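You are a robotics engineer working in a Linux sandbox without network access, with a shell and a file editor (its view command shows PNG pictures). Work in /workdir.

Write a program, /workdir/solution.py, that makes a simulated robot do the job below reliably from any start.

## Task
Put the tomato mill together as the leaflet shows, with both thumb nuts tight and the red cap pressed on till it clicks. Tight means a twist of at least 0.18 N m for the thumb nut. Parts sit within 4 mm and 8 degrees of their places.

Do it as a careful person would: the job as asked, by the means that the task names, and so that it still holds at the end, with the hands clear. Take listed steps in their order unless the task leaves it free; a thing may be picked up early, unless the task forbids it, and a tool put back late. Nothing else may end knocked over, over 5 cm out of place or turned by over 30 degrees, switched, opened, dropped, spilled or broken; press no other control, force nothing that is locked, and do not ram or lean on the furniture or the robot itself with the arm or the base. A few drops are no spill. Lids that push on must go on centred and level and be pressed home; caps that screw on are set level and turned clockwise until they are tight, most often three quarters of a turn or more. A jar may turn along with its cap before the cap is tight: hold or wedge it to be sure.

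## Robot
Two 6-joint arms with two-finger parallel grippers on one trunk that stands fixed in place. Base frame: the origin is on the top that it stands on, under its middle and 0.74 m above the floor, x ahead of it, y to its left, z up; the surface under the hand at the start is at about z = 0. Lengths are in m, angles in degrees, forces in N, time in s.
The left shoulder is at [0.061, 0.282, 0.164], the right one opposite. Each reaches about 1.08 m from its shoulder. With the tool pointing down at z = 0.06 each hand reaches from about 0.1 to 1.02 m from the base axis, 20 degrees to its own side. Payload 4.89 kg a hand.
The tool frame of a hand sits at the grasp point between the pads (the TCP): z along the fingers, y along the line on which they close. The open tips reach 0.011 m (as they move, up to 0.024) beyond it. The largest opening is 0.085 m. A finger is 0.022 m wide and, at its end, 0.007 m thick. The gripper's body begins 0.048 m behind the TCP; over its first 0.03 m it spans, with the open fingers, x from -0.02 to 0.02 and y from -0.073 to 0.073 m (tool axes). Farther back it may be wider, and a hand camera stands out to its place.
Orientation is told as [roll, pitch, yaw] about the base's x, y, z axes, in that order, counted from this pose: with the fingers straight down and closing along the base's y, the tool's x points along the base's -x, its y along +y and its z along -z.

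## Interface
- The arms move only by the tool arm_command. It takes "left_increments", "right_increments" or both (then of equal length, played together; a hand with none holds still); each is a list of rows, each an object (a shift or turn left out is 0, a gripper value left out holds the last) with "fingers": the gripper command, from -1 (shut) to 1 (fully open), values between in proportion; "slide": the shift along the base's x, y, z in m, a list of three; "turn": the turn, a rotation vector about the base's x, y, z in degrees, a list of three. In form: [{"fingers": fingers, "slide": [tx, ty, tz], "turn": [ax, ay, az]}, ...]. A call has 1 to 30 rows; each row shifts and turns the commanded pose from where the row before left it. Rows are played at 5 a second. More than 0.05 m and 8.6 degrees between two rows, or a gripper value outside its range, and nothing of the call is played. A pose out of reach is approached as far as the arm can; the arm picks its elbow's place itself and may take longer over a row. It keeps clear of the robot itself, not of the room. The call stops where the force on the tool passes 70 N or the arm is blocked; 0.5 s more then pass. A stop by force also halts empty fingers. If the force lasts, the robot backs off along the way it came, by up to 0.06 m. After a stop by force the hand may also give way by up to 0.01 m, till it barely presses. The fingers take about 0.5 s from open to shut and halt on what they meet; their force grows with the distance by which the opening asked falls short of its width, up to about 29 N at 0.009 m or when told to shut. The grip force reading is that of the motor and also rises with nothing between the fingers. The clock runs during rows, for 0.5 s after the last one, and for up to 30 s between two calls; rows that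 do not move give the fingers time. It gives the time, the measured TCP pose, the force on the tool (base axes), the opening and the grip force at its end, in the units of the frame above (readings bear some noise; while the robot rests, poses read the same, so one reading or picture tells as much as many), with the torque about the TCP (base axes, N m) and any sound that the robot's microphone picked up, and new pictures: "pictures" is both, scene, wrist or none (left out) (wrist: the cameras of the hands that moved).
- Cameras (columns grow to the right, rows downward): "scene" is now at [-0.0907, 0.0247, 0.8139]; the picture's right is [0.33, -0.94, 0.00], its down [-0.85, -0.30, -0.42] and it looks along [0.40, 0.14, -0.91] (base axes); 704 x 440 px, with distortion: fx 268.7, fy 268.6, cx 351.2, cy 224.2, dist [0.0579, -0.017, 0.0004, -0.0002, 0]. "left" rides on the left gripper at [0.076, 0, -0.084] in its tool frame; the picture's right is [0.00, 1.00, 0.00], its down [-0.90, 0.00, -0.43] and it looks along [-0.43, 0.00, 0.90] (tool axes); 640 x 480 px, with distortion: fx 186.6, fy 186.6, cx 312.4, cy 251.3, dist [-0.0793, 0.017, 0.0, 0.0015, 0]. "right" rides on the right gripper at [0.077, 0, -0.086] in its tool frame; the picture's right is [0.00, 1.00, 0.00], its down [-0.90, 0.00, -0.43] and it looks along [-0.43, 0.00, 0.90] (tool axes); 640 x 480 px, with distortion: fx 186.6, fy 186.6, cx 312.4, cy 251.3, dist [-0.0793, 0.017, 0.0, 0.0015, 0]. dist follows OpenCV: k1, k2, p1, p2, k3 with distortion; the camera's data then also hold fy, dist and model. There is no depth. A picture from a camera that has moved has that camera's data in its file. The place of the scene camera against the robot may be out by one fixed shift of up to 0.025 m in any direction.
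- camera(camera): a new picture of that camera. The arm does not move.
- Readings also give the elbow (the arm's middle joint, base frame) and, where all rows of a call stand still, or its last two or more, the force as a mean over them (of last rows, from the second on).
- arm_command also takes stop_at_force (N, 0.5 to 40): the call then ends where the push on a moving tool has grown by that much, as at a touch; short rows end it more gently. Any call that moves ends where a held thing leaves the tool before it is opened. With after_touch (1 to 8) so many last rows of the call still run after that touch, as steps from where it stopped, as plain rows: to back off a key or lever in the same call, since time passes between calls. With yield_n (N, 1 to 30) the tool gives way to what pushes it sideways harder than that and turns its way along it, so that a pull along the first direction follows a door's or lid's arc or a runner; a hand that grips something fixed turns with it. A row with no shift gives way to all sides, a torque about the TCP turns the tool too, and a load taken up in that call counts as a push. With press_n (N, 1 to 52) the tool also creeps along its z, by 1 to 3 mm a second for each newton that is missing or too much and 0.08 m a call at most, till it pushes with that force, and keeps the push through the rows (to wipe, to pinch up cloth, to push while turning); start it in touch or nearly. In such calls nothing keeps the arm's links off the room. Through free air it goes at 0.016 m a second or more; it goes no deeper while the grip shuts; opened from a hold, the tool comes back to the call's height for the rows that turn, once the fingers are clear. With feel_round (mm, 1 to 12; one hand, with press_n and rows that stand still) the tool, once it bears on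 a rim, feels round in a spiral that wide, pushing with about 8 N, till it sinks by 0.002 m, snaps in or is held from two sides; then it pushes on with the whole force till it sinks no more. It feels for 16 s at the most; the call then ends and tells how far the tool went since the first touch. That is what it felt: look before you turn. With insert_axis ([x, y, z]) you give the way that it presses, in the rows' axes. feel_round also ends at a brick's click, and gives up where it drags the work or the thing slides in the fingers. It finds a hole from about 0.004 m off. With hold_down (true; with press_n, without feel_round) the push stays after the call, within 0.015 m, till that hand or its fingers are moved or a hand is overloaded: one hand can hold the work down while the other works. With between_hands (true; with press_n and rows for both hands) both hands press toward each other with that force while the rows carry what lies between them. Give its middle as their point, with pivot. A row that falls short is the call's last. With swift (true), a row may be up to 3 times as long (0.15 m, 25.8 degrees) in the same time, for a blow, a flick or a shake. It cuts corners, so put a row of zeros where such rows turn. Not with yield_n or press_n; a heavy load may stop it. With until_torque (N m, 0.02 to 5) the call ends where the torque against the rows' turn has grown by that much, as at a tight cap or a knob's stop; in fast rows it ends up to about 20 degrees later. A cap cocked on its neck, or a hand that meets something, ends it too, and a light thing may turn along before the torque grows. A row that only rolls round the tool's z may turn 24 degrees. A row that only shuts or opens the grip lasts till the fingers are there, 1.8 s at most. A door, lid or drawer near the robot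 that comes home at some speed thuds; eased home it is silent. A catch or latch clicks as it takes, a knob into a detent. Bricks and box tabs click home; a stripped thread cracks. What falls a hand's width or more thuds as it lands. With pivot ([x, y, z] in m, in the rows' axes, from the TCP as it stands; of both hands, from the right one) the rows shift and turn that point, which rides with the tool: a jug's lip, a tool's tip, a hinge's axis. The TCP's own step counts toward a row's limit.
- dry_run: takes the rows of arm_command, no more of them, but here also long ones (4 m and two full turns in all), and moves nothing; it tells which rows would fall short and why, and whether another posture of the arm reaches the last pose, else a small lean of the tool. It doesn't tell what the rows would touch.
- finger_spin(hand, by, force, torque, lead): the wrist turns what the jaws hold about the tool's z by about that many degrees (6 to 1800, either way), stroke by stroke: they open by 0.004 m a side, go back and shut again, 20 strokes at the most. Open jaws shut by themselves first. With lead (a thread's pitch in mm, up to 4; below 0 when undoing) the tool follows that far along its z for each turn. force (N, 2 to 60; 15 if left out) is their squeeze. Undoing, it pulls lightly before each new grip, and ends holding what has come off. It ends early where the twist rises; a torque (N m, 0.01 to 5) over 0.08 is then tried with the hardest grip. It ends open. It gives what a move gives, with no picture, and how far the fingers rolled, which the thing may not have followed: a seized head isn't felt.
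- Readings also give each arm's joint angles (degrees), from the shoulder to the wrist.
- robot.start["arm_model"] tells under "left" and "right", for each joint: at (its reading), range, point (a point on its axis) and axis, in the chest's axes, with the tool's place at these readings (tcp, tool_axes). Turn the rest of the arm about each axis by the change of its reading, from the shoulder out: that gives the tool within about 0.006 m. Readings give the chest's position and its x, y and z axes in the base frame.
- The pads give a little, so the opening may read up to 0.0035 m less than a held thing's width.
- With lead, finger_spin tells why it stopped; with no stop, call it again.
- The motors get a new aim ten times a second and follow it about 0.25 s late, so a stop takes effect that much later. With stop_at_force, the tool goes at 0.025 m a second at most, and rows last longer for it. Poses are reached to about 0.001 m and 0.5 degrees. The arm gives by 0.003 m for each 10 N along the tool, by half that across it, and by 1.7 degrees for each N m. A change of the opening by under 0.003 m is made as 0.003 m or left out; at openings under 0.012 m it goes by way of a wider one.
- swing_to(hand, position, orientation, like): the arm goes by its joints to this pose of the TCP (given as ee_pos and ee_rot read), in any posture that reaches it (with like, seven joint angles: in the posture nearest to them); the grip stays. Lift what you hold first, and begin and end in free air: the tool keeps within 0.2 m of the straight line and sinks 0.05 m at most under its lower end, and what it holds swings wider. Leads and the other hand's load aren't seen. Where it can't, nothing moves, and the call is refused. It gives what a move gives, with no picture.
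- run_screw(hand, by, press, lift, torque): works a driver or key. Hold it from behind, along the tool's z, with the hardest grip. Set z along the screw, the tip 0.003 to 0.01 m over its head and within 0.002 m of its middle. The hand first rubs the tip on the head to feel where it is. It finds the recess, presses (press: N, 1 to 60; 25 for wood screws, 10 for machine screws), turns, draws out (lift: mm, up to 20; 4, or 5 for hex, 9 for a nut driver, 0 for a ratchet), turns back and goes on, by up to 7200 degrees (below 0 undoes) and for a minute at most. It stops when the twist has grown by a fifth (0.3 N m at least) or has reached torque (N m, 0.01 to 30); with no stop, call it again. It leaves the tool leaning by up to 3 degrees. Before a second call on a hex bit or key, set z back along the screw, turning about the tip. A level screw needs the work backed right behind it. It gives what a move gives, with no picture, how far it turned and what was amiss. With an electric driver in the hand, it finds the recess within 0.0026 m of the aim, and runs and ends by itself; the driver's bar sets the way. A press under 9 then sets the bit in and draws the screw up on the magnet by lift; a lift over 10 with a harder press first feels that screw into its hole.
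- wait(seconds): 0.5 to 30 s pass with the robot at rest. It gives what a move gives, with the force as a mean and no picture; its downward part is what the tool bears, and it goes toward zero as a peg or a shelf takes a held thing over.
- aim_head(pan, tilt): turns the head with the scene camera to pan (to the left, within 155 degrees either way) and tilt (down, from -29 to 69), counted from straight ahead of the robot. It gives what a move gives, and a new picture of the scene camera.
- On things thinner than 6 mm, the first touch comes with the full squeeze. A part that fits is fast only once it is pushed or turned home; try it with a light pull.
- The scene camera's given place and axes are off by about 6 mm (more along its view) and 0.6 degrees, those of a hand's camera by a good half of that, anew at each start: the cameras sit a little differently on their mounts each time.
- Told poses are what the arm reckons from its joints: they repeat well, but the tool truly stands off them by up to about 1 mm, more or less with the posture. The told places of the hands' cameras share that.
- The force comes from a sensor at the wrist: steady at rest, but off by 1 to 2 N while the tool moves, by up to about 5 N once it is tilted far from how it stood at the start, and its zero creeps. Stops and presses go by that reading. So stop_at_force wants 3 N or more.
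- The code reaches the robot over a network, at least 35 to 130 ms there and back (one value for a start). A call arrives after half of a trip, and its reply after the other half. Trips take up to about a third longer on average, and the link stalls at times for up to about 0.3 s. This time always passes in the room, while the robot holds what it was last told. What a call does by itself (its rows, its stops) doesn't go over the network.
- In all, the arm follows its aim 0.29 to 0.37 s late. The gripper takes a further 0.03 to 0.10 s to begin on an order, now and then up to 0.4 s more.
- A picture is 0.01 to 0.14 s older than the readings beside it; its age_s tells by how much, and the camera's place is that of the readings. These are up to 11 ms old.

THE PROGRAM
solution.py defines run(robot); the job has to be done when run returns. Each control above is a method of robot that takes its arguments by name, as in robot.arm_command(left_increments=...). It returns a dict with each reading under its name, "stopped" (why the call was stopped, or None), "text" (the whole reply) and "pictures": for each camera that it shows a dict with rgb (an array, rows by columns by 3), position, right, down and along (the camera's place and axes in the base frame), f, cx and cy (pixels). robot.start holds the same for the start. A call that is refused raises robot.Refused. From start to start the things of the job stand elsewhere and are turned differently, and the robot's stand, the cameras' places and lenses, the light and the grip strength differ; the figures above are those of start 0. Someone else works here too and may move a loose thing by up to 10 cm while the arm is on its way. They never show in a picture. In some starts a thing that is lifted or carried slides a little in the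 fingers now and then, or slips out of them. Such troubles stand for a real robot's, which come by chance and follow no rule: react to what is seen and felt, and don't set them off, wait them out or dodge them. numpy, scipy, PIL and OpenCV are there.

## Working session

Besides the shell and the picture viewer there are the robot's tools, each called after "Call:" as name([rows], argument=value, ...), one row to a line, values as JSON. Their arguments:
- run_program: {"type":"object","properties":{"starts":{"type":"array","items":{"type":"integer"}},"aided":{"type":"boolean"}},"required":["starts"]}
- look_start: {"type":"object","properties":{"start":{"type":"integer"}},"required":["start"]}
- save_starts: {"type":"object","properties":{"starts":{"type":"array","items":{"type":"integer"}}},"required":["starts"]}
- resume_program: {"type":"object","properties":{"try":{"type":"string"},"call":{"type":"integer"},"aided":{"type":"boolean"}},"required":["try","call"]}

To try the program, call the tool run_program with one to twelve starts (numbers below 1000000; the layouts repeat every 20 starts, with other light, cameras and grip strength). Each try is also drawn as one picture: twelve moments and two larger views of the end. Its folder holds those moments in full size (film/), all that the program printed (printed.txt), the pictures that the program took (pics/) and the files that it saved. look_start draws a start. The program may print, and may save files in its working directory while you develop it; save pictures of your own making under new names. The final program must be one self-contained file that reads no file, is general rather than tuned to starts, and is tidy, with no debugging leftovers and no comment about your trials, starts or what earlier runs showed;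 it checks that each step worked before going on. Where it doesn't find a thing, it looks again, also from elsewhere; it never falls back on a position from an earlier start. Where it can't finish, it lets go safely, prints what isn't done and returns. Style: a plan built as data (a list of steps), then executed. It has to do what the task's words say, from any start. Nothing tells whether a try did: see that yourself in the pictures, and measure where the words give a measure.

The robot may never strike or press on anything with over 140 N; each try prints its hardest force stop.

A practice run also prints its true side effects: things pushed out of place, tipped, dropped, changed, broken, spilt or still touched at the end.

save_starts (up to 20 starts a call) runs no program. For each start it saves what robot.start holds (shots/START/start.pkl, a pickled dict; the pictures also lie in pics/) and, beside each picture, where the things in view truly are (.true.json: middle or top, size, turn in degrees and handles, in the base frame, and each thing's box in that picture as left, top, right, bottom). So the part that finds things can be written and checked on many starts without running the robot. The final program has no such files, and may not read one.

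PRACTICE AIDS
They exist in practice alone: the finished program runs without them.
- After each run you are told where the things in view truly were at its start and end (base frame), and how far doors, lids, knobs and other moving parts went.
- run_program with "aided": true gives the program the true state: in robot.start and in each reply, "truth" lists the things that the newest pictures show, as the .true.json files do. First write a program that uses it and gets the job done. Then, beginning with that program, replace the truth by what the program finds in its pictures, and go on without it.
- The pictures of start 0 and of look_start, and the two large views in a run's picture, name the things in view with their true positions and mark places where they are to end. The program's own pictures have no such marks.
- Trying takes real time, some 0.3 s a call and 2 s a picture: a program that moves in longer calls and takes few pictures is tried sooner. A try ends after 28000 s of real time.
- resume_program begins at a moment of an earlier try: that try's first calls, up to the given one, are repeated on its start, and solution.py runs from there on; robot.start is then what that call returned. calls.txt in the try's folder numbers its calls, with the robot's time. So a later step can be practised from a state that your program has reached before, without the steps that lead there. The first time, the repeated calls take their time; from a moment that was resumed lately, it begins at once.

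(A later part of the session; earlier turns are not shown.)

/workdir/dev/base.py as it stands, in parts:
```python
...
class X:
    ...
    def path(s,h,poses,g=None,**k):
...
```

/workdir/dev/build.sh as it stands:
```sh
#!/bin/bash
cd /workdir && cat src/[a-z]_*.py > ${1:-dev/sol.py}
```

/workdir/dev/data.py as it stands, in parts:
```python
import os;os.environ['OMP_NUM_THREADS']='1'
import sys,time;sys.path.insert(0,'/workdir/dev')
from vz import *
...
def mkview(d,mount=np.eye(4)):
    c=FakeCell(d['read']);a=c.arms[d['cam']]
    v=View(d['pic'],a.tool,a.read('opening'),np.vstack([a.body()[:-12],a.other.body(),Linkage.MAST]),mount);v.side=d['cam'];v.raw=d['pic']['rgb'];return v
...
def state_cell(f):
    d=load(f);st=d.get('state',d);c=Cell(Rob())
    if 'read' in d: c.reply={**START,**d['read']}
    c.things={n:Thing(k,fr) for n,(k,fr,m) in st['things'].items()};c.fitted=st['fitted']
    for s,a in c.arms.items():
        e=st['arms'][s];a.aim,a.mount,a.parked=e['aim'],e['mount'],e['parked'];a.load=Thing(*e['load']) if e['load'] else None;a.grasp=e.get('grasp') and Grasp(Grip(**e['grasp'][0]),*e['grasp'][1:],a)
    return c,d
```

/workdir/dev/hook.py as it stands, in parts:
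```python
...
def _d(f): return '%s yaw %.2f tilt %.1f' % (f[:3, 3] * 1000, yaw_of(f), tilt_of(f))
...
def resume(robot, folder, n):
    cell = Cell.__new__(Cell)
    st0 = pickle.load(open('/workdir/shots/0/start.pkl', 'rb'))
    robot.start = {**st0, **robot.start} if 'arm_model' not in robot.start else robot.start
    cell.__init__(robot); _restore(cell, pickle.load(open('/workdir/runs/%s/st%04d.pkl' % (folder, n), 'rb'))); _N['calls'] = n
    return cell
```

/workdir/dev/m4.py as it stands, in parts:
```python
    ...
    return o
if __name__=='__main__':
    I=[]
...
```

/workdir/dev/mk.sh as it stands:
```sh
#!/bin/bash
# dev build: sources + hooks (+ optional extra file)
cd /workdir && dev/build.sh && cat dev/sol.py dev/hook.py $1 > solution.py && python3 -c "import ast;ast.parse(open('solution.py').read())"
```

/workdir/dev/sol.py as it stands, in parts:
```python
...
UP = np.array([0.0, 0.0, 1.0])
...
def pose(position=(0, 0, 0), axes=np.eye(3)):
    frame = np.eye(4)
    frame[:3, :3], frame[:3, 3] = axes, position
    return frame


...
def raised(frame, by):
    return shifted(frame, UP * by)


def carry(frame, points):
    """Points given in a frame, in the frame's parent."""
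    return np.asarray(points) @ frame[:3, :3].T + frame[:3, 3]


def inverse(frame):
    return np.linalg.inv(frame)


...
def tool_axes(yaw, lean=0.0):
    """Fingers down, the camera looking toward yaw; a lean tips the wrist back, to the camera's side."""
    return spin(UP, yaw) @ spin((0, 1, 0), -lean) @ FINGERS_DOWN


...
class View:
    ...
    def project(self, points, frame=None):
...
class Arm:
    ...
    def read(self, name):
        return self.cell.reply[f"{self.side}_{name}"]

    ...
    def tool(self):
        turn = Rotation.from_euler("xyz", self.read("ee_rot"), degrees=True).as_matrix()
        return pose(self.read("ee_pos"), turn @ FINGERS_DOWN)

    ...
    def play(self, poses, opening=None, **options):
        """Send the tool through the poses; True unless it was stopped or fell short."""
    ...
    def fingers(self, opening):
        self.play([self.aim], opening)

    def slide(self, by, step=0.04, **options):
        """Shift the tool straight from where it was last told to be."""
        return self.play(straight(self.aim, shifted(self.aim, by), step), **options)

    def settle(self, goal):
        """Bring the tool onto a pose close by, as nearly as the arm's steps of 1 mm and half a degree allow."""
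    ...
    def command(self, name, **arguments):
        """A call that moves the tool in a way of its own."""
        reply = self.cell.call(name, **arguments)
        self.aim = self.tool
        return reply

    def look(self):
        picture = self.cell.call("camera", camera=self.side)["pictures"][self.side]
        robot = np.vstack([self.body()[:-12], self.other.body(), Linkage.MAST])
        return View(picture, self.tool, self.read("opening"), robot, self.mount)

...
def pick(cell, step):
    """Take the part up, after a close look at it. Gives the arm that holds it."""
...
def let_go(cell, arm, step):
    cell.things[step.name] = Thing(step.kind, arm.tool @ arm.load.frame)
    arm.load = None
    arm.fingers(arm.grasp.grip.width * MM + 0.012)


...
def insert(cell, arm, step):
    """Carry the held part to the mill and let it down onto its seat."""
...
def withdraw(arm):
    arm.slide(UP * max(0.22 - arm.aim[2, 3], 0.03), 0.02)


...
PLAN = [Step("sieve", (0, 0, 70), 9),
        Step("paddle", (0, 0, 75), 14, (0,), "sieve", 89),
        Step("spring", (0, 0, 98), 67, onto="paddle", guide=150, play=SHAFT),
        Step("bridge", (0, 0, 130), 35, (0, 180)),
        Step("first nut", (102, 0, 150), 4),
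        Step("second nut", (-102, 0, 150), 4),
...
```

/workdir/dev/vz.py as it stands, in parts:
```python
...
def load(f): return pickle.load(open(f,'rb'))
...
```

Call:
resume_program(try="017_start21", call=116, aided=true)

```text
start 21: the program ran to its end; ended at 287 s after 21 calls; force stops 0; side effects: tm nut1 is still touched; picture: runs/018_start21/film.png
truly, at the start (base frame, m): sieve plate middle [0.247, 0.406, 0.01], turned 25.0 degrees; mill paddle middle [0.497, 0.349, 0.044], turned 106.0 degrees; coil spring middle [0.204, 0.14, 0.016], turned 150.0 degrees; mill bridge middle [0.348, -0.13, 0.016], turned 4.0 degrees; mill crank middle [0.561, 0.075, 0.023], turned -114.0 degrees; thumb nut middle [0.329, -0.26, 0.008], turned 114.0 degrees; thumb nut middle [0.562, -0.046, 0.008], turned -57.0 degrees; crank cap middle [0.311, 0.223, 0.009], turned 117.0 degrees; mill bowl middle [0.34, 0.05, 0.077], turned -90.0 degrees; leaflet middle [0.71, 0.036, 0.133], turned -90.0 degrees; bridge holder middle [0.348, -0.13, 0.006], turned -86.0 degrees
truly, at the end (base frame, m): sieve plate middle [0.341, 0.05, 0.08], turned -6.0 degrees; mill paddle middle [0.341, 0.05, 0.12], turned -89.0 degrees; coil spring middle [0.341, 0.05, 0.113], turned 150.0 degrees; mill bridge middle [0.34, 0.05, 0.134], turned 90.0 degrees; mill crank middle [0.561, 0.075, 0.023], turned -114.0 degrees; thumb nut middle [0.34, -0.052, 0.152], turned -129.0 degrees; thumb nut middle [0.562, -0.046, 0.008], turned -57.0 degrees; crank cap middle [0.311, 0.223, 0.009], turned 117.0 degrees; mill bowl middle [0.34, 0.05, 0.077], turned -90.0 degrees; bridge holder middle [0.348, -0.13, 0.006], turned -86.0 degrees; paddle holder middle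 [0.473, 0.254, 0.014], turned -77.0 degrees; leaflet middle [0.71, 0.036, 0.133], turned -90.0 degrees
7, -0.0531, 0.1837]
right_ee_rot: [0.6, -0.9, -1.4]
right_wrist_force: [0.1, 0.1, -0.4]
right_mean force: [-0.41, -0.56, 1.59]
right_moment: [-0.04, 0.04, -0.01]
right_opening: 0.0
right_finger_force: 18.1
right_joint angles: [35.9, -2.6, 0.0, 117.4, 115.9, 90.1, 37.3]
right_elbow: [0.0403, -0.4262, 0.5889]
chest position: [-0.0, -0.0001, 0.1642]
chest axes: [[1.0, 0.0, 0.0], [0.0, 1.0, 0.0], [0.0, 0.0, 1.0]]
head pan, tilt: [27.4, 59.2]
fingers rolled: 264.0
strokes: 3
stopped: the grip shut on nothing
[338.7 -53.1 183.7]
   [134 t=285] fingers rolled: 0.0 / strokes: 0 / stopped: the jaws are shut, and hold nothing
clock: 284.9
left_ee_pos: [-0.4251, 0.7002, 0.3605]
left_ee_rot: [-0.2, -0.2, 149.9]
left_wrist_force: [0.1, -1.0, -0.2]
left_mean force: [0.16, -0.86, 0.04]
left_moment: [0.18, 0.04, -0.02]
left_opening: 0.0853
left_finger_force: 0.1
left_joint angles: [-163.9, 7.0, 0.0, 80.6, 87.7, 89.8, -14.0]
left_elbow: [0.012, 0.4412, 0.5859]
right_ee_pos: [0.3387, -0.0531, 0.1837]
right_ee_rot: [0.6, -0.9, -1.4]
right_wrist_force: [0.2, -0.1, -0.5]
right_mean force: [0.17, 0.1, -0.48]
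right_moment: [-0.02, 0.06, -0.01]
right_opening: 0.0
right_finger_force: 18.9
right_joint angles: [35.9, -2.6, 0.0, 117.4, 115.9, 90.1, 37.3]
right_elbow: [0.0403, -0.4262, 0.5889]
chest position: [-0.0, -0.0001, 0.1642]
chest axes: [[1.0, 0.0, 0.0], [0.0, 1.0, 0.0], [0.0, 0.0, 1.0]]
head pan, tilt: [27.4, 59.2]
fingers rolled: 0.0
strokes: 0
stopped: the jaws are shut, and hold nothing
[338.7 -53.1 183.7]
   [136 t=287] fingers rolled: 0.0 / strokes: 0 / stopped: the jaws are shut, and hold nothing
clock: 287.3
left_ee_pos: [-0.4251, 0.7003, 0.3605]
left_ee_rot: [-0.2, -0.2, 149.9]
left_wrist_force: [0.1, -0.8, 0.2]
left_mean force: [0.13, -0.82, 0.05]
left_moment: [0.16, 0.04, -0.02]
left_opening: 0.0853
left_finger_force: 0.1
left_joint angles: [-163.9, 7.0, 0.0, 80.6, 87.7, 89.8, -14.0]
left_elbow: [0.012, 0.4412, 0.5859]
right_ee_pos: [0.3387, -0.0531, 0.1837]
right_ee_rot: [0.6, -0.9, -1.4]
right_wrist_force: [0.1, -0.1, -0.4]
right_mean force: [0.18, 0.1, -0.49]
right_moment: [-0.01, 0.04, -0.02]
right_opening: 0.0
right_finger_force: 18.5
right_joint angles: [35.9, -2.6, 0.0, 117.4, 115.9, 90.1, 37.3]
right_elbow: [0.0403, -0.4262, 0.5889]
chest position: [-0.0, -0.0001, 0.1642]
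chest axes: [[1.0, 0.0, 0.0], [0.0, 1.0, 0.0], [0.0, 0.0, 1.0]]
head pan, tilt: [27.4, 59.2]
fingers rolled: 0.0
strokes: 0
stopped: the jaws are shut, and hold nothing
[338.7 -53.1 183.7]
```

```bash
cd /workdir && grep -v '^left_\|^right_\|^chest\|^head' runs/018_start21/printed.txt | cut -c1-400; cat runs/018_start21/log.txt | cut -c1-220; ls runs/018_start21/*.pkl | grep s0
cat > dev/v_run.py <<'EOF'
import sys;sys.path.insert(0,'/workdir/dev')
from data import *
def crop(d,c=None,half=90,k=3):
    im=d['pic']['rgb'][...,::-1];
    if c is None: c=(312,330)
    x,y=int(c[0]),int(c[1]);im=cv2.copyMakeBorder(im,200,200,200,200,cv2.BORDER_CONSTANT)[y+200-half:y+200+half,x+200-half:x+200+half]
    return cv2.resize(im[::-1,::-1],None,fx=k,fy=k,interpolation=cv2.INTER_CUBIC)
if __name__=='__main__':
    run=sys.argv[1];ims=[]
    half=int(os.environ.get('H',60))
    for n in sys.argv[2:]:
        f=f'/workdir/runs/{run}/s{int(n):04d}.pkl';c,d=state_cell(f);v=mkview(d,c.arms[d['cam']].mount)
        im=crop(d,v.project(carry(v.tool,np.array([0,0,float(os.environ.get('Z',0.025))]))),half,int(os.environ.get('K',400))/2/half);cv2.putText(im,n,(5,20),0,.7,(0,255,0),2);ims.append(im)
    while len(ims)%3 and len(ims)>3: ims.append(ims[0]*0)
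    cv2.imwrite('/workdir/v/r.png',np.vstack([np.hstack(ims[i:i+3]) for i in range(0,len(ims),3)]))
EOF
```

```text
dict_keys(['stopped', 'text', 'clock', 'left_ee_pos', 'left_ee_rot', 'left_wrist_force', 'left_moment', 'left_opening', 'left_finger_force', 'left_joint angles', 'left_elbow', 'right_ee_pos', 'right_ee_rot', 'right_wrist_force', 'right_moment', 'right_opening', 'right_finger_force', 'right_joint angles', 'right_elbow', "right joints allow a turn about the tool's z of", 'chest position', 'chest axe
[116] grasp first nut right (0, 0, 10.5) turn 0 lean 0 cost 0.0
[118] recheck first nut [ 329.22 -260.48    0.  ] yaw 0.00 tilt 0.0 m0.49
[122] picked first nut opening 23.2 t=245 held [  0.32   0.02 -28.9 ] yaw -0.10 tilt 0.1
[124] measure held [ -0.49  -0.2  -28.59] yaw -0.10 tilt 0.8 | bowl [341.08  49.9    0.18] yaw -90.41 tilt 0.0 m0.86
[126] measure held [ -0.49  -0.33 -28.27] yaw -0.10 tilt 1.2 | bowl [340.99  49.63   0.53] yaw -90.33 tilt 0.0 m0.86
   [130 t=254] right joints allow a turn about the tool's z of: [160.0, -180.0] / stopped in row 6 (right hand): the force on the tool changed by as much as was asked; the commanded pose now lies on the row's line, as far along as the tool got
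nut at [102.18   0.4  152.69] yaw 119.73 tilt 0.3
   [132 t=282] fingers rolled: 264.0 / strokes: 3 / stopped: the grip shut on nothing
clock: 282.5
fingers rolled: 264.0
strokes: 3
stopped: the grip shut on nothing
[338.7 -53.1 183.7]
   [134 t=285] fingers rolled: 0.0 / strokes: 0 / stopped: the jaws are shut, and hold nothing
clock: 284.9
fingers rolled: 0.0
strokes: 0
stopped: the jaws are shut, and hold nothing
[338.7 -53.1 183.7]
   [136 t=287] fingers rolled: 0.0 / strokes: 0 / stopped: the jaws are shut, and hold nothing
clock: 287.3
fingers rolled: 0.0
strokes: 0
stopped: the jaws are shut, and hold nothing
[338.7 -53.1 183.7]
117 238.4 r 13 d [ -12.07 -332.81 -156.06] [  5.72  -5.64 -89.51] at [ 328.9 -259.7   63.7] [0.0, 0.0, 0.0] F [-1.3, 1.6, -0.5] M [-0.25, -0.17, -0.01] op 43.5 {}
119 239.7 r 1 d [ 0. -1.  0.] [0. 0. 0.] at [ 329.4 -260.4   63.6] [-0.1, 0.0, 0.1] F [-1.6, 1.5, -0.2] M [-0.25, -0.22, -0.01] op 43.5 {}
120 242.0 r 8 d [ -0.18  -0.08 -35.15] [0. 0. 0.] at [ 328.9 -260.6   28.8] [-0.1, 0.1, 0.1] F [-1.4, 0.7, -0.6] M [-0.12, -0.19, -0.01] op 43.5 {'stop_at_force': 5}
121 243.4 r 1 d [0. 0. 0.] [0. 0. 0.] at [ 328.9 -260.5   28.9] [-0.1, 0.0, 0.1] F [-0.9, 1.2, -0.7] M [-0.2, -0.14, -0.02] op 23.2 {}
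122 244.7 r 3 d [ 0.  0. 40.] [0. 0. 0.] at [ 328.7 -260.6   68.6] [-0.1, 0.0, 0.1] F [0.2, 0.0, -1.7] M [-0.03, 0.04, -0.03] op 23.2 {}
123 247.6 r 10 d [ -6.6  238.61 137.89] [-0.1  -0.03 29.6 ] at [322.2 -21.8 207. ] [-0.2, 0.0, 29.6] F [-0.7, 0.0, -1.0] M [-0.03, -0.08, 0.0] op 23.2 {}
125 249.0 r 2 d [ 18.05 -29.97 -17.91] [ 0.39 -0.71 -0.01] at [340.9 -52.1 188.4] [-0.3, -0.5, 29.5] F [-0.9, 0.6, 0.0] M [-0.11, -0.12, -0.02] op 23.2 {}
127 250.2 r 1 d [-1.  0. -4.] [ 0.5 -0.5  0. ] at [339.3 -51.8 184.8] [0.2, -1.5, 29.5] F [-1.5, 0.5, -0.5] M [-0.11, -0.21, -0.01] op 23.2 {}
128 251.2 r 1 d [1. 0. 0.] [-0.5 -0.   0. ] at [340.6 -52.1 184.7] [-0.4, -0.9, 29.6] F [-0.6, 0.0, -0.8] M [-0.03, -0.09, -0.01] op 23.2 {}
129 252.2 r 1 d [0. 0. 0.] [ 0.5 -0.   0. ] at [340.7 -52.1 184.8] [0.1, -1.5, 29.5] F [-1.3, 1.1, -1.2] M [-0.19, -0.17, -0.01] op 23.2 {}
130 254.0 r 22 d [  0.   0. -22.] [0. 0. 0.] at [340.5 -52.4 181.5] [0.1, -1.4, 29.5] F [-1.7, 0.0, -0.9] M [-0.08, -0.17, -0.01] op 23.2 {'stop_at_force': 3}
132 282.5 r 0 d 0.0 0.0 at [338.7 -53.1 183.7] [0.6, -0.9, -1.4] F [0.1, 0.1, -0.4] M [-0.04, 0.04, -0.01] op 0.0 {'hand': 'right', 'by': 720, 'lead': 1.0, 'torque': 0.25}
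134 284.9 r 0 d 0.0 0.0 at [338.7 -53.1 183.7] [0.6, -0.9, -1.4] F [0.2, -0.1, -0.5] M [-0.02, 0.06, -0.01] op 0.0 {'hand': 'right', 'by': 720, 'lead': 1.0, 'torque': 0.25}
136 287.3 r 0 d 0.0 0.0 at [338.7 -53.1 183.7] [0.6, -0.9, -1.4] F [0.1, -0.1, -0.4] M [-0.01, 0.04, -0.02] op 0.0 {'hand': 'right', 'by': 720, 'lead': 1.0, 'torque': 0.25}
runs/018_start21/s0118.pkl
runs/018_start21/s0124.pkl
runs/018_start21/s0126.pkl
runs/018_start21/s0131.pkl
runs/018_start21/s0133.pkl
runs/018_start21/s0135.pkl
runs/018_start21/s0137.pkl
```

```bash
cd /workdir && python3 dev/v_run.py 018_start21 118 124 126 131 133 135
```

```text
(no output)
```

View /workdir/v/r.png

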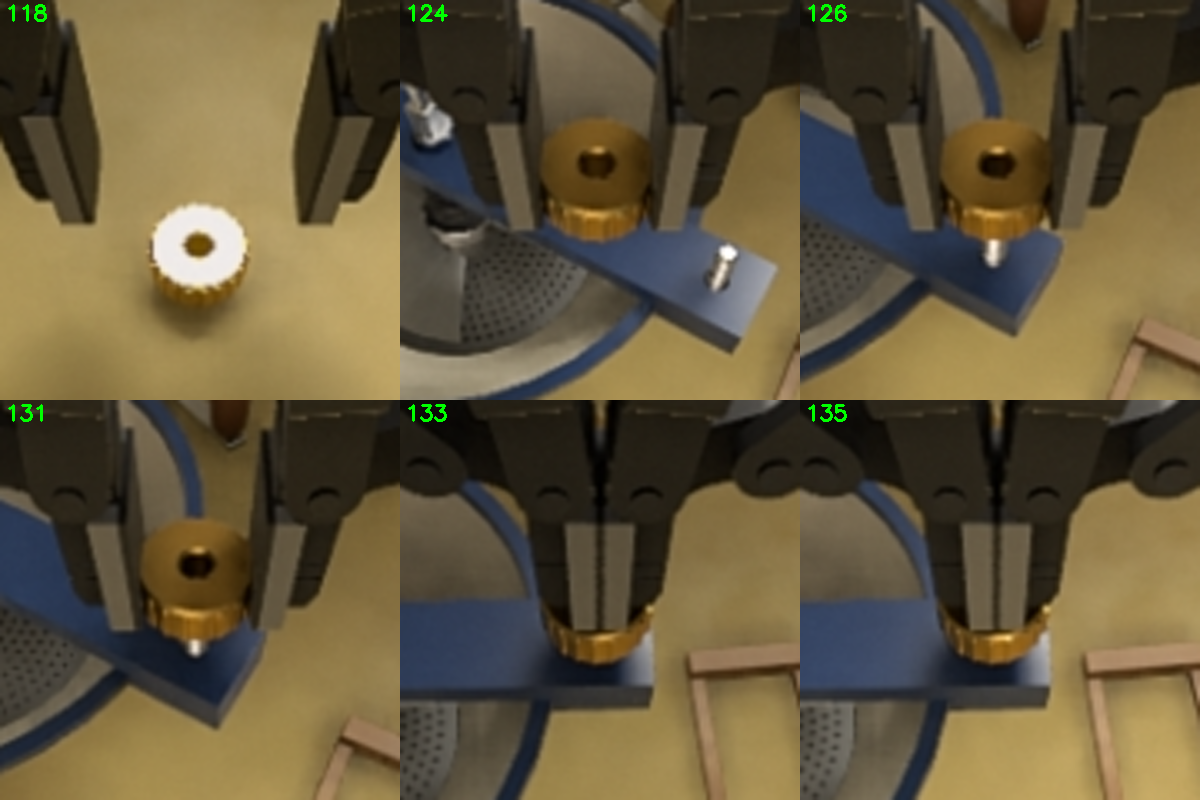

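```bash
cd /workdir && head -3 runs/018_start21/calls.txt; tail -9 runs/018_start21/calls.txt; cat > dev/x_nut.py <<'EOF'
def brief(r): print(' / '.join(l for l in r['text'].split('\n') if not l.startswith(('left_', 'right_', 'chest', 'head', 'clock', 'picture'))))
def run(robot):
    cell=resume(robot,'018_start21',131)
    arm=cell.arms['right']
    def at(): print('nut at',_d(inverse(cell.things['bowl'].frame)@arm.tool@arm.load.frame))
    reply = arm.command("arm_command", **{f"{arm.side}_increments": [{}]}, press_n=6, feel_round=3, insert_axis=[0, 0, -1])
    at();arm.look()
    for k in range(3):
        r=arm.command('finger_spin',hand=arm.side,by=720,lead=1.0,torque=0.25)
        at()
        v=arm.look();print([t for t in cell.last['truth'] if 'nut' in t['name'] or 'bowl' in t['name']])
EOF
dev/mk.sh dev/x_nut.py
```

```text
1 0.9 s arm_command
2 1.9 s arm_command
3 4.0 s arm_command
129 252.2 s arm_command
130 254.0 s arm_command
131 254.1 s camera
132 282.5 s finger_spin
133 282.6 s camera
134 284.9 s finger_spin
135 285.0 s camera
136 287.3 s finger_spin
137 287.4 s camera
```

Call:
resume_program(try="018_start21", call=131, aided=true)

```text
start 21: the program ran to its end; ended at 418 s after 8 calls; force stops 0; side effects: none; picture: runs/019_start21/film.png
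truly, at the start (base frame, m): sieve plate middle [0.247, 0.406, 0.01], turned 25.0 degrees; mill paddle middle [0.497, 0.349, 0.044], turned 106.0 degrees; coil spring middle [0.204, 0.14, 0.016], turned 150.0 degrees; mill bridge middle [0.348, -0.13, 0.016], turned 4.0 degrees; mill crank middle [0.561, 0.075, 0.023], turned -114.0 degrees; thumb nut middle [0.329, -0.26, 0.008], turned 114.0 degrees; thumb nut middle [0.562, -0.046, 0.008], turned -57.0 degrees; crank cap middle [0.311, 0.223, 0.009], turned 117.0 degrees; mill bowl middle [0.34, 0.05, 0.077], turned -90.0 degrees; leaflet middle [0.71, 0.036, 0.133], turned -90.0 degrees; bridge holder middle [0.348, -0.13, 0.006], turned -86.0 degrees
truly, at the end (base frame, m): sieve plate middle [0.341, 0.05, 0.08], turned -6.0 degrees; mill paddle middle [0.341, 0.049, 0.12], turned -89.0 degrees; coil spring middle [0.341, 0.049, 0.113], turned 149.0 degrees; mill bridge middle [0.34, 0.049, 0.134], turned 90.0 degrees; mill crank middle [0.561, 0.075, 0.023], turned -114.0 degrees; thumb nut middle [0.34, -0.053, 0.146], turned 129.0 degrees; thumb nut middle [0.562, -0.046, 0.008], turned -57.0 degrees; crank cap middle [0.311, 0.223, 0.009], turned 117.0 degrees; mill bowl middle [0.34, 0.049, 0.077], turned -90.0 degrees; bridge holder middle [0.348, -0.13, 0.006], turned -86.0 degrees; paddle holder middle [0.473, 0.254, 0.014], turned -77.0 degrees; leaflet middle [0.71, 0.036, 0.133], turned -90.0 degrees
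   [132 t=260] right joints allow a turn about the tool's z of: [160.0, -180.0] / the right tool went since the first touch: [-0.0001, -0.0001, -0.0001] / stopped in row 1 (right hand): it sank and bears again, or is held from two sides; the commanded pose is now the measured one
nut at [102.54  -0.05 144.19] yaw 119.83 tilt 0.7
   [134 t=309] fingers rolled: 720.0 / strokes: 6
nut at [101.81   0.54 140.7 ] yaw 119.65 tilt 1.4
[{'name': 'thumb nut', 'centre': [0.34, -0.052, 0.15], 'size': [0.025, 0.025, 0.016], 'yaw': 142.0, 'tilt': 0, 'foot_top_z': [0.142, 0.158]}, {'name': 'mill bowl', 'centre': [0.34, 0.05, 0.077], 'size': [0.232, 0.182, 0.154], 'yaw': -90.0, 'tilt': 0, 'foot_top_z': [0.0, 0.154]}]
   [136 t=359] fingers rolled: 720.0 / strokes: 6
nut at [101.99  -0.32 137.21] yaw 119.39 tilt 2.3
[{'name': 'thumb nut', 'centre': [0.34, -0.052, 0.148], 'size': [0.025, 0.025, 0.016], 'yaw': 141.0, 'tilt': 0, 'foot_top_z': [0.14, 0.156]}, {'name': 'mill bowl', 'centre': [0.34, 0.049, 0.077], 'size': [0.232, 0.182, 0.154], 'yaw': -90.0, 'tilt': 0, 'foot_top_z': [0.0, 0.154]}]
   [138 t=418] fingers rolled: 701.0 / strokes: 7 / stopped: the twist at the wrist rose to the torque asked for
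nut at [102.32   0.15 133.6 ] yaw 107.27 tilt 1.8
[{'name': 'thumb nut', 'centre': [0.34, -0.053, 0.146], 'size': [0.025, 0.025, 0.016], 'yaw': 129.0, 'tilt': 0, 'foot_top_z': [0.138, 0.154]}, {'name': 'thumb nut', 'centre': [0.562, -0.046, 0.008], 'size': [0.025, 0.025, 0.016], 'yaw': -57.0, 'tilt': 0, 'foot_top_z': [0.0, 0.016]}, {'name': 'mill bowl', 'centre': [0.34, 0.049, 0.077], 'size': [0.232, 0.182, 0.154], 'yaw': -90.0, 'tilt': 0, 'foot_top_z': [0.0, 0.154]}]
```

```bash
cd /workdir
cat > dev/x_crank.py <<'EOF'
def run(robot):
    cell=resume(robot,'017_start21',116)
    for step in PLAN[6:]:
        arm=pick(cell,step)
        def at(): print('at',_d(inverse(cell.things['bowl'].frame)@arm.tool@arm.load.frame))
        try: insert(cell,arm,step)
        except Trouble as t: print(t)
        at();arm.look()
        let_go(cell, arm, step);cell.fitted.append(step.name);withdraw(arm);arm.look()
        print([t for t in cell.last['truth'] if step.name in t['name'] or 'paddle' in t['name']])
EOF
dev/mk.sh dev/x_crank.py
```

```text
(no output)
```

Call:
resume_program(try="017_start21", call=116, aided=true)

```text
start 21: the program ran to its end; ended at 305 s after 38 calls; force stops 0; side effects: none; picture: runs/020_start21/film.png
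truly, at the start (base frame, m): sieve plate middle [0.247, 0.406, 0.01], turned 25.0 degrees; mill paddle middle [0.497, 0.349, 0.044], turned 106.0 degrees; coil spring middle [0.204, 0.14, 0.016], turned 150.0 degrees; mill bridge middle [0.348, -0.13, 0.016], turned 4.0 degrees; mill crank middle [0.561, 0.075, 0.023], turned -114.0 degrees; thumb nut middle [0.329, -0.26, 0.008], turned 114.0 degrees; thumb nut middle [0.562, -0.046, 0.008], turned -57.0 degrees; crank cap middle [0.311, 0.223, 0.009], turned 117.0 degrees; mill bowl middle [0.34, 0.05, 0.077], turned -90.0 degrees; leaflet middle [0.71, 0.036, 0.133], turned -90.0 degrees; bridge holder middle [0.348, -0.13, 0.006], turned -86.0 degrees
truly, at the end (base frame, m): sieve plate middle [0.341, 0.05, 0.08], turned -6.0 degrees; mill paddle middle [0.341, 0.05, 0.12], turned -88.0 degrees; coil spring middle [0.341, 0.05, 0.113], turned 151.0 degrees; mill bridge middle [0.341, 0.05, 0.134], turned 90.0 degrees; mill crank middle [0.343, 0.015, 0.164], turned -88.0 degrees; thumb nut middle [0.329, -0.26, 0.008], turned 114.0 degrees; thumb nut middle [0.562, -0.046, 0.008], turned -57.0 degrees; crank cap middle [0.341, 0.05, 0.165], turned 176.0 degrees; mill bowl middle [0.34, 0.05, 0.077], turned -90.0 degrees; bridge holder middle [0.348, -0.13, 0.006], turned -86.0 degrees; paddle holder middle [0.473, 0.254, 0.014], turned -77.0 degrees; leaflet middle [0.71, 0.036, 0.133], turned -90.0 degrees
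8]
at [  0.14   1.39 143.06] yaw 0.65 tilt 0.1
[{'name': 'mill paddle', 'centre': [0.341, 0.05, 0.12], 'size': [0.098, 0.098, 0.09], 'yaw': -89.0, 'tilt': 0, 'foot_top_z': [0.075, 0.165]}, {'name': 'mill crank', 'centre': [0.342, 0.015, 0.164], 'size': [0.092, 0.025, 0.046], 'yaw': -89.0, 'tilt': 4, 'foot_top_z': [0.138, 0.19]}, {'name': 'crank cap', 'centre': [0.311, 0.223, 0.009], 'size': [0.022, 0.022, 0.018], 'yaw': 117.0, 'tilt': 0, 'foot_top_z': [0.0, 0.018]}, {'name': 'paddle holder', 'centre': [0.473, 0.254, 0.014], 'size': [0.09, 0.09, 0.028], 'yaw': -77.0, 'tilt': 0, 'foot_top_z': [0.0, 0.028]}]
[135] grasp cap right (0, 0, 8) turn 330 lean 0 cost 0.6
[137] recheck cap [311.71 222.9    0.  ] yaw 0.00 tilt 0.0 m0.75
[143] picked cap opening 21.6 t=275 held [  0.16   0.01 -27.2 ] yaw 30.00 tilt 0.2
[145] measure held [  0.2    0.22 -27.33] yaw 30.00 tilt 0.4 | bowl [340.72  49.8   -0.26] yaw -90.39 tilt 0.0 m0.88 | onto [ 0.12  1.24 74.  ] yaw 0.62 tilt 0.6
[147] measure held [  0.32   0.1  -27.65] yaw 30.00 tilt 0.3 | bowl [340.67  49.85  -0.13] yaw -90.37 tilt 0.0 m0.89 | onto [ 0.24  1.35 73.99] yaw 0.71 tilt 0.5
   [149 t=283] right joints allow a turn about the tool's z of: [140.0, -200.0] / stopped in row 6 (right hand): the force on the tool changed by as much as was asked; the commanded pose now lies on the row's line, as far along as the tool got
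cap: 4.4 mm short [-0.12  0.82  4.38] [-0.8, 1.1, -0.6]
   [150 t=301] right joints allow a turn about the tool's z of: [140.0, -200.0] / the right tool went since the first touch: [0.0012, 0.0026, 0.0]
clock: 301.2
left_ee_pos: [-0.4251, 0.7003, 0.3604]
left_ee_rot: [-0.2, -0.2, 149.9]
left_wrist_force: [0.1, -0.8, 0.1]
left_mean force: [0.18, -0.79, -0.13]
left_moment: [0.16, 0.04, -0.02]
left_opening: 0.0853
left_finger_force: 0.1
left_joint angles: [-163.9, 7.0, 0.0, 80.6, 87.7, 89.8, -14.0]
left_elbow: [0.012, 0.4412, 0.5859]
right_ee_pos: [0.3428, 0.0525, 0.1831]
right_ee_rot: [-0.4, -0.4, 
cap: -2.4 mm short [ 1.18  3.92 -2.42]
at [ -2.69   2.63 155.58] yaw 134.16 tilt 0.3
[{'name': 'mill paddle', 'centre': [0.341, 0.05, 0.12], 'size': [0.098, 0.098, 0.09], 'yaw': -88.0, 'tilt': 0, 'foot_top_z': [0.075, 0.165]}, {'name': 'crank cap', 'centre': [0.341, 0.05, 0.165], 'size': [0.022, 0.022, 0.018], 'yaw': 176.0, 'tilt': 0, 'foot_top_z': [0.156, 0.174]}, {'name': 'paddle holder', 'centre': [0.473, 0.254, 0.014], 'size': [0.09, 0.09, 0.028], 'yaw': -77.0, 'tilt': 0, 'foot_top_z': [0.0, 0.028]}]
```

```bash
cd /workdir && grep -v '^left_\|^right_\|^chest\|^head' runs/020_start21/printed.txt | cut -c1-400 | head -30; cat runs/020_start21/log.txt | cut -c1-220; ls runs/020_start21/*.pkl | grep s0;  python3 dev/v_run.py 020_start21 $(ls runs/020_start21/ | grep '^s0' | tr -d 's.pkl' | sed 's/^0*//' | sed -n '2,5p;7,12p')
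```

```text
[116] grasp crank right (0, 0, 6) turn 180 lean 0 cost 1.6
[118] recheck crank [575.26 105.86  -0.  ] yaw -113.76 tilt 0.0 m0.65
[125] picked crank opening 23.9 t=247 held [  0.57   0.   -25.7 ] yaw 179.84 tilt 0.4
[127] measure held [  0.54  -0.1  -25.7 ] yaw 179.84 tilt 0.3 | bowl [340.83  49.7   -0.11] yaw -90.27 tilt 0.0 m0.79 | onto [ 0.25  1.32 73.86] yaw 1.08 tilt 0.1
[129] measure held [  0.86  -0.12 -25.44] yaw 179.64 tilt 0.4 | bowl [340.68  49.79  -0.01] yaw -90.32 tilt 0.0 m0.79 | onto [ 0.02  1.2  73.94] yaw 0.86 tilt 0.4
   [131 t=258] right joints allow a turn about the tool's z of: [220.0, -130.0] / stopped in row 18 (right hand): the force on the tool changed by as much as was asked; the commanded pose now lies on the row's line, as far along as the tool got
crank: -0.5 mm short [-0.04  0.48 -0.54] [-1.1, -0.1, 0.8]
at [  0.14   1.39 143.06] yaw 0.65 tilt 0.1
[{'name': 'mill paddle', 'centre': [0.341, 0.05, 0.12], 'size': [0.098, 0.098, 0.09], 'yaw': -89.0, 'tilt': 0, 'foot_top_z': [0.075, 0.165]}, {'name': 'mill crank', 'centre': [0.342, 0.015, 0.164], 'size': [0.092, 0.025, 0.046], 'yaw': -89.0, 'tilt': 4, 'foot_top_z': [0.138, 0.19]}, {'name': 'crank cap', 'centre': [0.311, 0.223, 0.009], 'size': [0.022, 0.022, 0.018], 'yaw': 117.0, 'tilt': 0, 'foot
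[135] grasp cap right (0, 0, 8) turn 330 lean 0 cost 0.6
[137] recheck cap [311.71 222.9    0.  ] yaw 0.00 tilt 0.0 m0.75
[143] picked cap opening 21.6 t=275 held [  0.16   0.01 -27.2 ] yaw 30.00 tilt 0.2
[145] measure held [  0.2    0.22 -27.33] yaw 30.00 tilt 0.4 | bowl [340.72  49.8   -0.26] yaw -90.39 tilt 0.0 m0.88 | onto [ 0.12  1.24 74.  ] yaw 0.62 tilt 0.6
[147] measure held [  0.32   0.1  -27.65] yaw 30.00 tilt 0.3 | bowl [340.67  49.85  -0.13] yaw -90.37 tilt 0.0 m0.89 | onto [ 0.24  1.35 73.99] yaw 0.71 tilt 0.5
   [149 t=283] right joints allow a turn about the tool's z of: [140.0, -200.0] / stopped in row 6 (right hand): the force on the tool changed by as much as was asked; the commanded pose now lies on the row's line, as far along as the tool got
cap: 4.4 mm short [-0.12  0.82  4.38] [-0.8, 1.1, -0.6]
   [150 t=301] right joints allow a turn about the tool's z of: [140.0, -200.0] / the right tool went since the first touch: [0.0012, 0.0026, 0.0]
clock: 301.2
cap: -2.4 mm short [ 1.18  3.92 -2.42]
at [ -2.69   2.63 155.58] yaw 134.16 tilt 0.3
[{'name': 'mill paddle', 'centre': [0.341, 0.05, 0.12], 'size': [0.098, 0.098, 0.09], 'yaw': -88.0, 'tilt': 0, 'foot_top_z': [0.075, 0.165]}, {'name': 'crank cap', 'centre': [0.341, 0.05, 0.165], 'size': [0.022, 0.022, 0.018], 'yaw': 176.0, 'tilt': 0, 'foot_top_z': [0.156, 0.174]}, {'name': 'paddle holder', 'centre': [0.473, 0.254, 0.014], 'size': [0.09, 0.09, 0.028], 'yaw': -77.0, 'tilt': 0, 'foo
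117 238.2 r 11 d [ 234.23   31.57 -163.48] [  8.66  -1.79 -23.6 ] at [575.5 104.5  56.3] [-0.1, 0.2, 65.9] F [-0.6, 0.0, -0.5] M [-0.03, -0.08, -0.01] op 44.4 {}
119 239.4 r 1 d [0. 1. 0.] [0.  0.  0.5] at [575.7 105.9  56.2] [-0.1, 0.3, 66.4] F [-0.6, -0.1, 0.1] M [-0.02, -0.08, 0.0] op 44.4 {}
120 240.4 r 1 d [0. 0. 0.] [0.5 0.  0. ] at [575.8 105.9  56.2] [0.2, -0.1, 66.4] F [-0.3, -0.1, 0.0] M [-0.01, -0.04, -0.01] op 44.4 {}
121 242.6 r 7 d [ -0.54  -0.04 -30.76] [0. 0. 0.] at [574.9 105.3  25.4] [0.3, -0.1, 66.4] F [-0.5, -0.1, 0.6] M [-0.01, -0.07, 0.0] op 44.4 {'stop_at_force': 5}
122 243.5 r 1 d [0. 1. 0.] [0. 0. 0.] at [575.5 106.6  25.5] [0.2, -0.1, 66.4] F [-1.0, 0.3, 0.2] M [-0.08, -0.14, 0.0] op 44.4 {}
123 244.4 r 1 d [ 0. -1.  0.] [0. 0. 0.] at [575.  105.2  25.3] [0.2, -0.1, 66.4] F [-1.1, 0.6, -0.2] M [-0.1, -0.15, -0.02] op 44.4 {}
124 245.8 r 1 d [0. 0. 0.] [0. 0. 0.] at [574.9 105.2  25.7] [0.0, -0.4, 66.4] F [-0.4, -0.4, -0.6] M [0.05, -0.07, -0.01] op 23.9 {}
125 247.1 r 3 d [ 0.  0. 40.] [0. 0. 0.] at [575.1 105.5  65.6] [0.0, -0.4, 66.4] F [-1.3, 1.2, -1.0] M [-0.18, -0.18, -0.03] op 23.9 {}
126 250.5 r 13 d [-269.09  -56.66  140.38] [-0.1  -0.18 23.26] at [305.9  49.1 206.2] [0.0, -0.2, 89.5] F [-0.7, 0.8, -0.6] M [-0.13, -0.11, 0.0] op 23.9 {}
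128 252.2 r 2 d [36.39 -0.35 -8.94] [-0.74  0.06  1.3 ] at [342.3  48.8 197.1] [0.0, 0.5, 90.7] F [-0.8, 0.6, -0.3] M [-0.1, -0.12, 0.0] op 23.9 {}
130 253.6 r 1 d [ 0.  0. -4.] [0. 0. 0.] at [341.9  48.7 193.2] [0.1, 0.5, 90.7] F [-0.6, 0.4, -0.3] M [-0.07, -0.07, 0.01] op 23.9 {}
131 258.2 r 18 d [  0.   0. -27.] [0. 0. 0.] at [342.   49.  168.5] [0.1, 0.5, 90.7] F [-1.1, -0.1, 0.8] M [-0.01, -0.14, 0.0] op 23.9 {'stop_at_force': 4}
133 259.5 r 1 d [0. 0. 0.] [0. 0. 0.] at [342.   49.1 168.4] [0.1, 0.5, 90.7] F [-1.2, 0.0, 0.6] M [-0.02, -0.17, 0.0] op 36.4 {}
134 260.8 r 3 d [ 0.   0.  51.5] [0. 0. 0.] at [341.8  49.  220.1] [0.0, 0.5, 90.7] F [-1.4, 0.4, -0.6] M [-0.09, -0.18, -0.02] op 36.4 {}
136 266.8 r 22 d [ -30.67  174.62 -153.97] [   0.14   -0.4  -120.7 ] at [310.9 223.6  65.7] [0.0, -0.2, -30.0] F [-0.6, -0.1, -0.8] M [-0.01, -0.08, -0.01] op 41.6 {}
138 267.9 r 1 d [ 1. -1.  0.] [0. 0. 0.] at [312.6 222.3  65.4] [-0.1, -0.2, -30.0] F [-1.1, 1.3, -0.4] M [-0.22, -0.14, -0.01] op 41.6 {}
139 268.9 r 1 d [-1.  0.  1.] [0. 0. 0.] at [311.4 222.8  66.8] [0.0, -0.3, -30.0] F [-0.2, 0.9, -0.4] M [-0.15, -0.03, -0.02] op 41.6 {}
140 269.8 r 1 d [ 0.  0. -1.] [0. 0. 0.] at [311.4 223.   65.9] [0.0, -0.2, -30.0] F [-0.7, 1.0, -0.7] M [-0.19, -0.08, -0.01] op 41.6 {}
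141 272.1 r 8 d [  0.31  -0.1  -39.37] [0. 0. 0.] at [311.3 222.7  27. ] [-0.1, -0.2, -30.0] F [-1.1, 0.2, -0.7] M [-0.07, -0.16, -0.01] op 41.6 {'stop_at_force': 5}
142 273.9 r 1 d [0. 0. 0.] [0. 0. 0.] at [311.3 222.7  27.2] [-0.1, -0.2, -30.0] F [-1.3, -0.2, 0.0] M [-0.02, -0.17, 0.0] op 21.6 {}
143 275.3 r 3 d [ 0.  0. 40.] [0. 0. 0.] at [311.  222.7  67.1] [0.0, -0.2, -30.0] F [-0.6, 1.2, -0.6] M [-0.19, -0.09, -0.01] op 21.6 {}
144 278.6 r 12 d [  19.91 -138.91  140.48] [-0.12 -0.18 44.68] at [330.9  83.  206.8] [-0.2, -0.2, 14.8] F [-0.5, 1.0, -0.7] M [-0.17, -0.06, -0.02] op 21.6 {}
146 280.2 r 2 d [ 10.28 -35.09  -9.07] [ 0.07 -0.15  0.12] at [341.8  47.9 198.4] [-0.2, -0.1, 14.7] F [-0.9, 0.7, 0.6] M [-0.12, -0.14, -0.02] op 21.6 {}
148 281.6 r 1 d [ 0.  1. -4.] [0. 0. 0.] at [341.5  49.1 194.1] [-0.2, -0.2, 14.7] F [-0.5, -0.6, -0.7] M [0.07, -0.07, -0.01] op 21.6 {}
149 283.4 r 9 d [  0.   0. -12.] [0. 0. 0.] at [341.5  49.4 189.9] [-0.1, -0.2, 14.7] F [-0.8, 1.1, -0.6] M [-0.15, -0.1, -0.01] op 21.6 {'stop_at_force': 4}
150 301.2 r 1 d [0 0 0] [0 0 0] at [342.8  52.5 183.1] [-0.4, -0.4, 13.8] F [-2.7, -1.8, 7.4] M [-0.15, -0.16, 0.0] op 21.6 {'press_n': 10, 'feel_round': 3, 'insert_axis': [0, 0, -1]}
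152 303.3 r 1 d [0. 0. 0.] [0. 0. 0.] at [342.7  52.3 183.3] [-0.3, -0.3, 13.8] F [-1.1, 0.1, -0.5] M [-0.04, -0.16, 0.0] op 33.6 {}
153 304.4 r 2 d [ 0.   0.  36.9] [0. 0. 0.] at [343.   52.2 216.3] [-0.3, -0.4, 14.8] F [-0.8, -0.2, -0.7] M [0.02, -0.11, -0.01] op 33.6 {}
runs/020_start21/s0118.pkl
runs/020_start21/s0127.pkl
runs/020_start21/s0129.pkl
runs/020_start21/s0132.pkl
runs/020_start21/s0135.pkl
runs/020_start21/s0137.pkl
runs/020_start21/s0145.pkl
runs/020_start21/s0147.pkl
runs/020_start21/s0151.pkl
runs/020_start21/s0154.pkl
```

View /workdir/v/r.png

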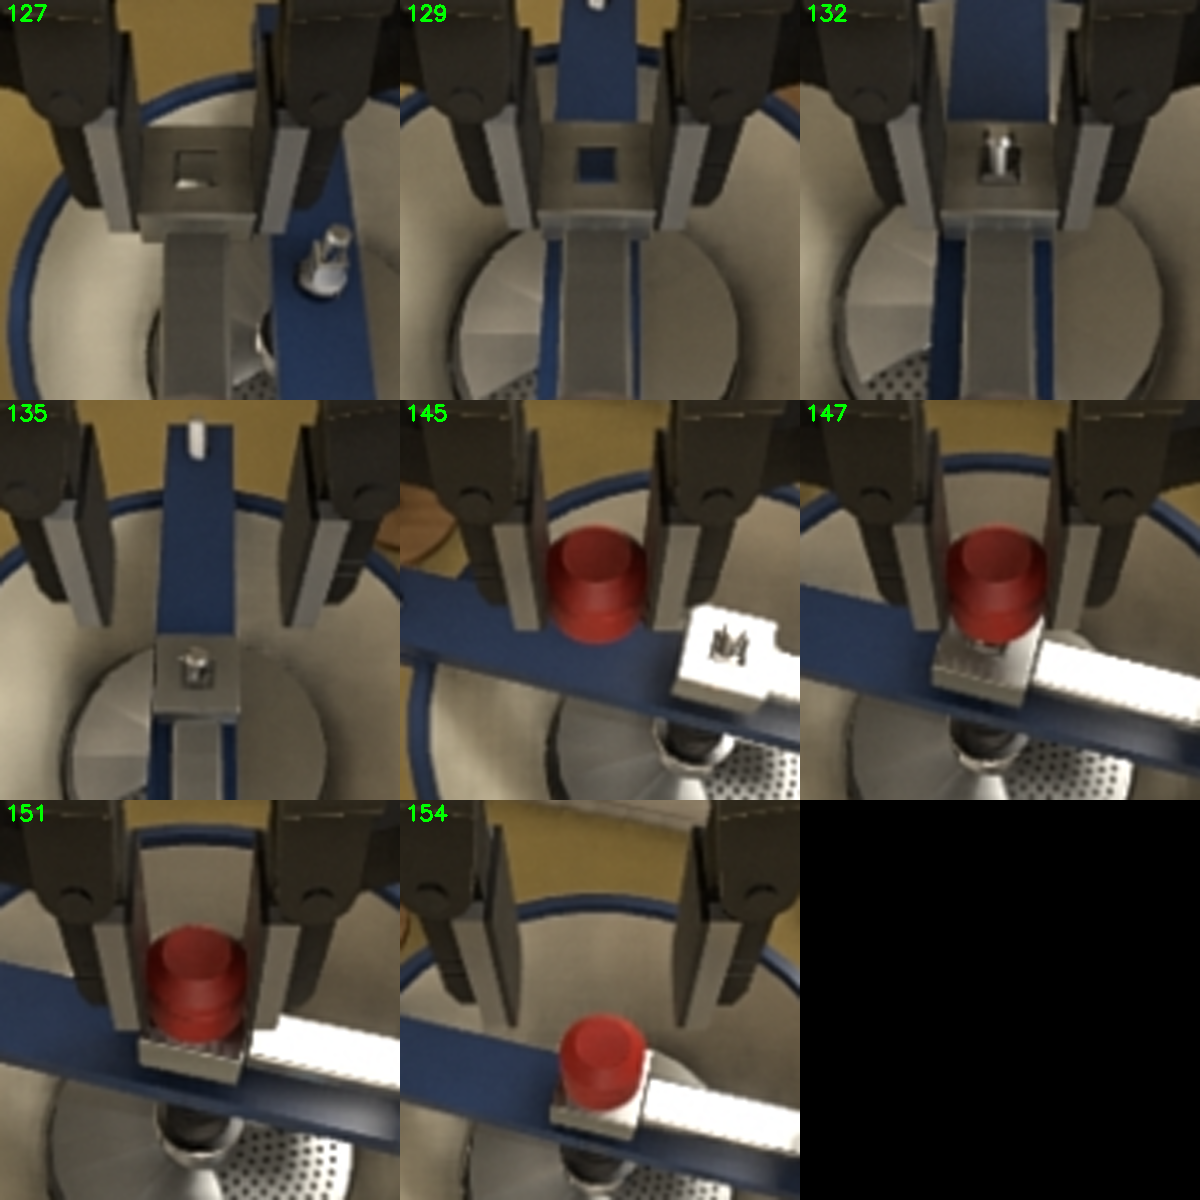

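```bash
cd /workdir && cat > dev/x_cap.py <<'EOF'
def run(robot):
    cell=resume(robot,'020_start21',153)
    arm=cell.arms['right']
    arm.fingers(0)
    top=pose((0.3413,0.0495,0.174+0.0239),tool_axes(15))
    arm.play([raised(top,0.005)]);arm.settle(raised(top,0.004))
    arm.slide(-UP*0.008,0.001,stop_at_force=3)
    for f in (6,10,15,20,25,30,35,40,45,50):
        r=arm.command("arm_command", **{f"{arm.side}_increments": [{}]*3}, press_n=f)
        print(f,arm.tool[:3,3]*1000,arm.read('wrist_force'),[k for k in r if 'left' not in k and 'right' not in k],r.get('sound'))
    arm.slide(UP*0.02);arm.fingers(0.05);arm.look()
    print([t for t in cell.last['truth'] if 'crank' in t['name'] or 'paddle' in t['name']])
EOF
dev/mk.sh dev/x_cap.py
```

```text
(no output)
```

Call:
resume_program(try="020_start21", call=153, aided=true)

```text
start 21: the program ran to its end; ended at 327 s after 18 calls; force stops 0; side effects: none; picture: runs/021_start21/film.png
truly, at the start (base frame, m): sieve plate middle [0.247, 0.406, 0.01], turned 25.0 degrees; mill paddle middle [0.497, 0.349, 0.044], turned 106.0 degrees; coil spring middle [0.204, 0.14, 0.016], turned 150.0 degrees; mill bridge middle [0.348, -0.13, 0.016], turned 4.0 degrees; mill crank middle [0.561, 0.075, 0.023], turned -114.0 degrees; thumb nut middle [0.329, -0.26, 0.008], turned 114.0 degrees; thumb nut middle [0.562, -0.046, 0.008], turned -57.0 degrees; crank cap middle [0.311, 0.223, 0.009], turned 117.0 degrees; mill bowl middle [0.34, 0.05, 0.077], turned -90.0 degrees; leaflet middle [0.71, 0.036, 0.133], turned -90.0 degrees; bridge holder middle [0.348, -0.13, 0.006], turned -86.0 degrees
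truly, at the end (base frame, m): sieve plate middle [0.341, 0.05, 0.08], turned -6.0 degrees; mill paddle middle [0.341, 0.05, 0.12], turned -88.0 degrees; coil spring middle [0.341, 0.05, 0.113], turned 151.0 degrees; mill bridge middle [0.341, 0.05, 0.134], turned 90.0 degrees; mill crank middle [0.343, 0.015, 0.164], turned -88.0 degrees; thumb nut middle [0.329, -0.26, 0.008], turned 114.0 degrees; thumb nut middle [0.562, -0.046, 0.008], turned -57.0 degrees; crank cap middle [0.341, 0.05, 0.164], turned 176.0 degrees; mill bowl middle [0.34, 0.05, 0.077], turned -90.0 degrees; bridge holder middle [0.348, -0.13, 0.006], turned -86.0 degrees; paddle holder middle [0.473, 0.254, 0.014], turned -77.0 degrees; leaflet middle [0.71, 0.036, 0.133], turned -90.0 degrees
 'text', 'clock', 'chest position', 'chest axes', 'head pan, tilt', 'truth', 'pictures'] None
   [161 t=315] right joints allow a turn about the tool's z of: [140.0, -200.0] / heard: snap
15 [341.6  50.  196.8] [-1.2, -1.4, 14.2] ['stopped', 'text', 'clock', 'chest position', 'chest axes', 'head pan, tilt', 'heard', 'truth', 'pictures'] None
   [162 t=316] right joints allow a turn about the tool's z of: [140.0, -200.0]
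20 [341.9  50.4 196.8] [-2.3, -2.7, 20.6] ['stopped', 'text', 'clock', 'chest position', 'chest axes', 'head pan, tilt', 'truth', 'pictures'] None
   [163 t=317] right joints allow a turn about the tool's z of: [140.0, -200.0]
25 [341.8  50.6 196.7] [-2.6, -3.0, 25.3] ['stopped', 'text', 'clock', 'chest position', 'chest axes', 'head pan, tilt', 'truth', 'pictures'] None
   [164 t=319] right joints allow a turn about the tool's z of: [140.0, -200.0]
30 [342.2  50.3 196.7] [-3.2, -2.5, 29.5] ['stopped', 'text', 'clock', 'chest position', 'chest axes', 'head pan, tilt', 'truth', 'pictures'] None
   [165 t=320] right joints allow a turn about the tool's z of: [140.0, -200.0]
35 [342.5  50.9 196.6] [-3.3, -3.2, 34.7] ['stopped', 'text', 'clock', 'chest position', 'chest axes', 'head pan, tilt', 'truth', 'pictures'] None
   [166 t=322] right joints allow a turn about the tool's z of: [140.0, -200.0]
40 [342.4  50.5 196.5] [-3.9, -3.2, 39.1] ['stopped', 'text', 'clock', 'chest position', 'chest axes', 'head pan, tilt', 'truth', 'pictures'] None
   [167 t=323] right joints allow a turn about the tool's z of: [140.0, -200.0]
45 [342.4  50.6 196.5] [-4.0, -3.1, 45.9] ['stopped', 'text', 'clock', 'chest position', 'chest axes', 'head pan, tilt', 'truth', 'pictures'] None
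   [168 t=324] right joints allow a turn about the tool's z of: [140.0, -200.0]
50 [342.6  50.9 196.4] [-4.4, -3.8, 50.3] ['stopped', 'text', 'clock', 'chest position', 'chest axes', 'head pan, tilt', 'truth', 'pictures'] None
[{'name': 'mill paddle', 'centre': [0.341, 0.05, 0.12], 'size': [0.098, 0.098, 0.09], 'yaw': -88.0, 'tilt': 0, 'foot_top_z': [0.075, 0.165]}, {'name': 'mill crank', 'centre': [0.343, 0.015, 0.164], 'size': [0.092, 0.025, 0.046], 'yaw': -88.0, 'tilt': 3, 'foot_top_z': [0.139, 0.19]}, {'name': 'crank cap', 'centre': [0.341, 0.05, 0.164], 'size': [0.022, 0.022, 0.018], 'yaw': 176.0, 'tilt': 0, 'foot_top_z': [0.155, 0.173]}, {'name': 'paddle holder', 'centre': [0.473, 0.254, 0.014], 'size': [0.09, 0.09, 0.028], 'yaw': -77.0, 'tilt': 0, 'foot_top_z': [0.0, 0.028]}]
```

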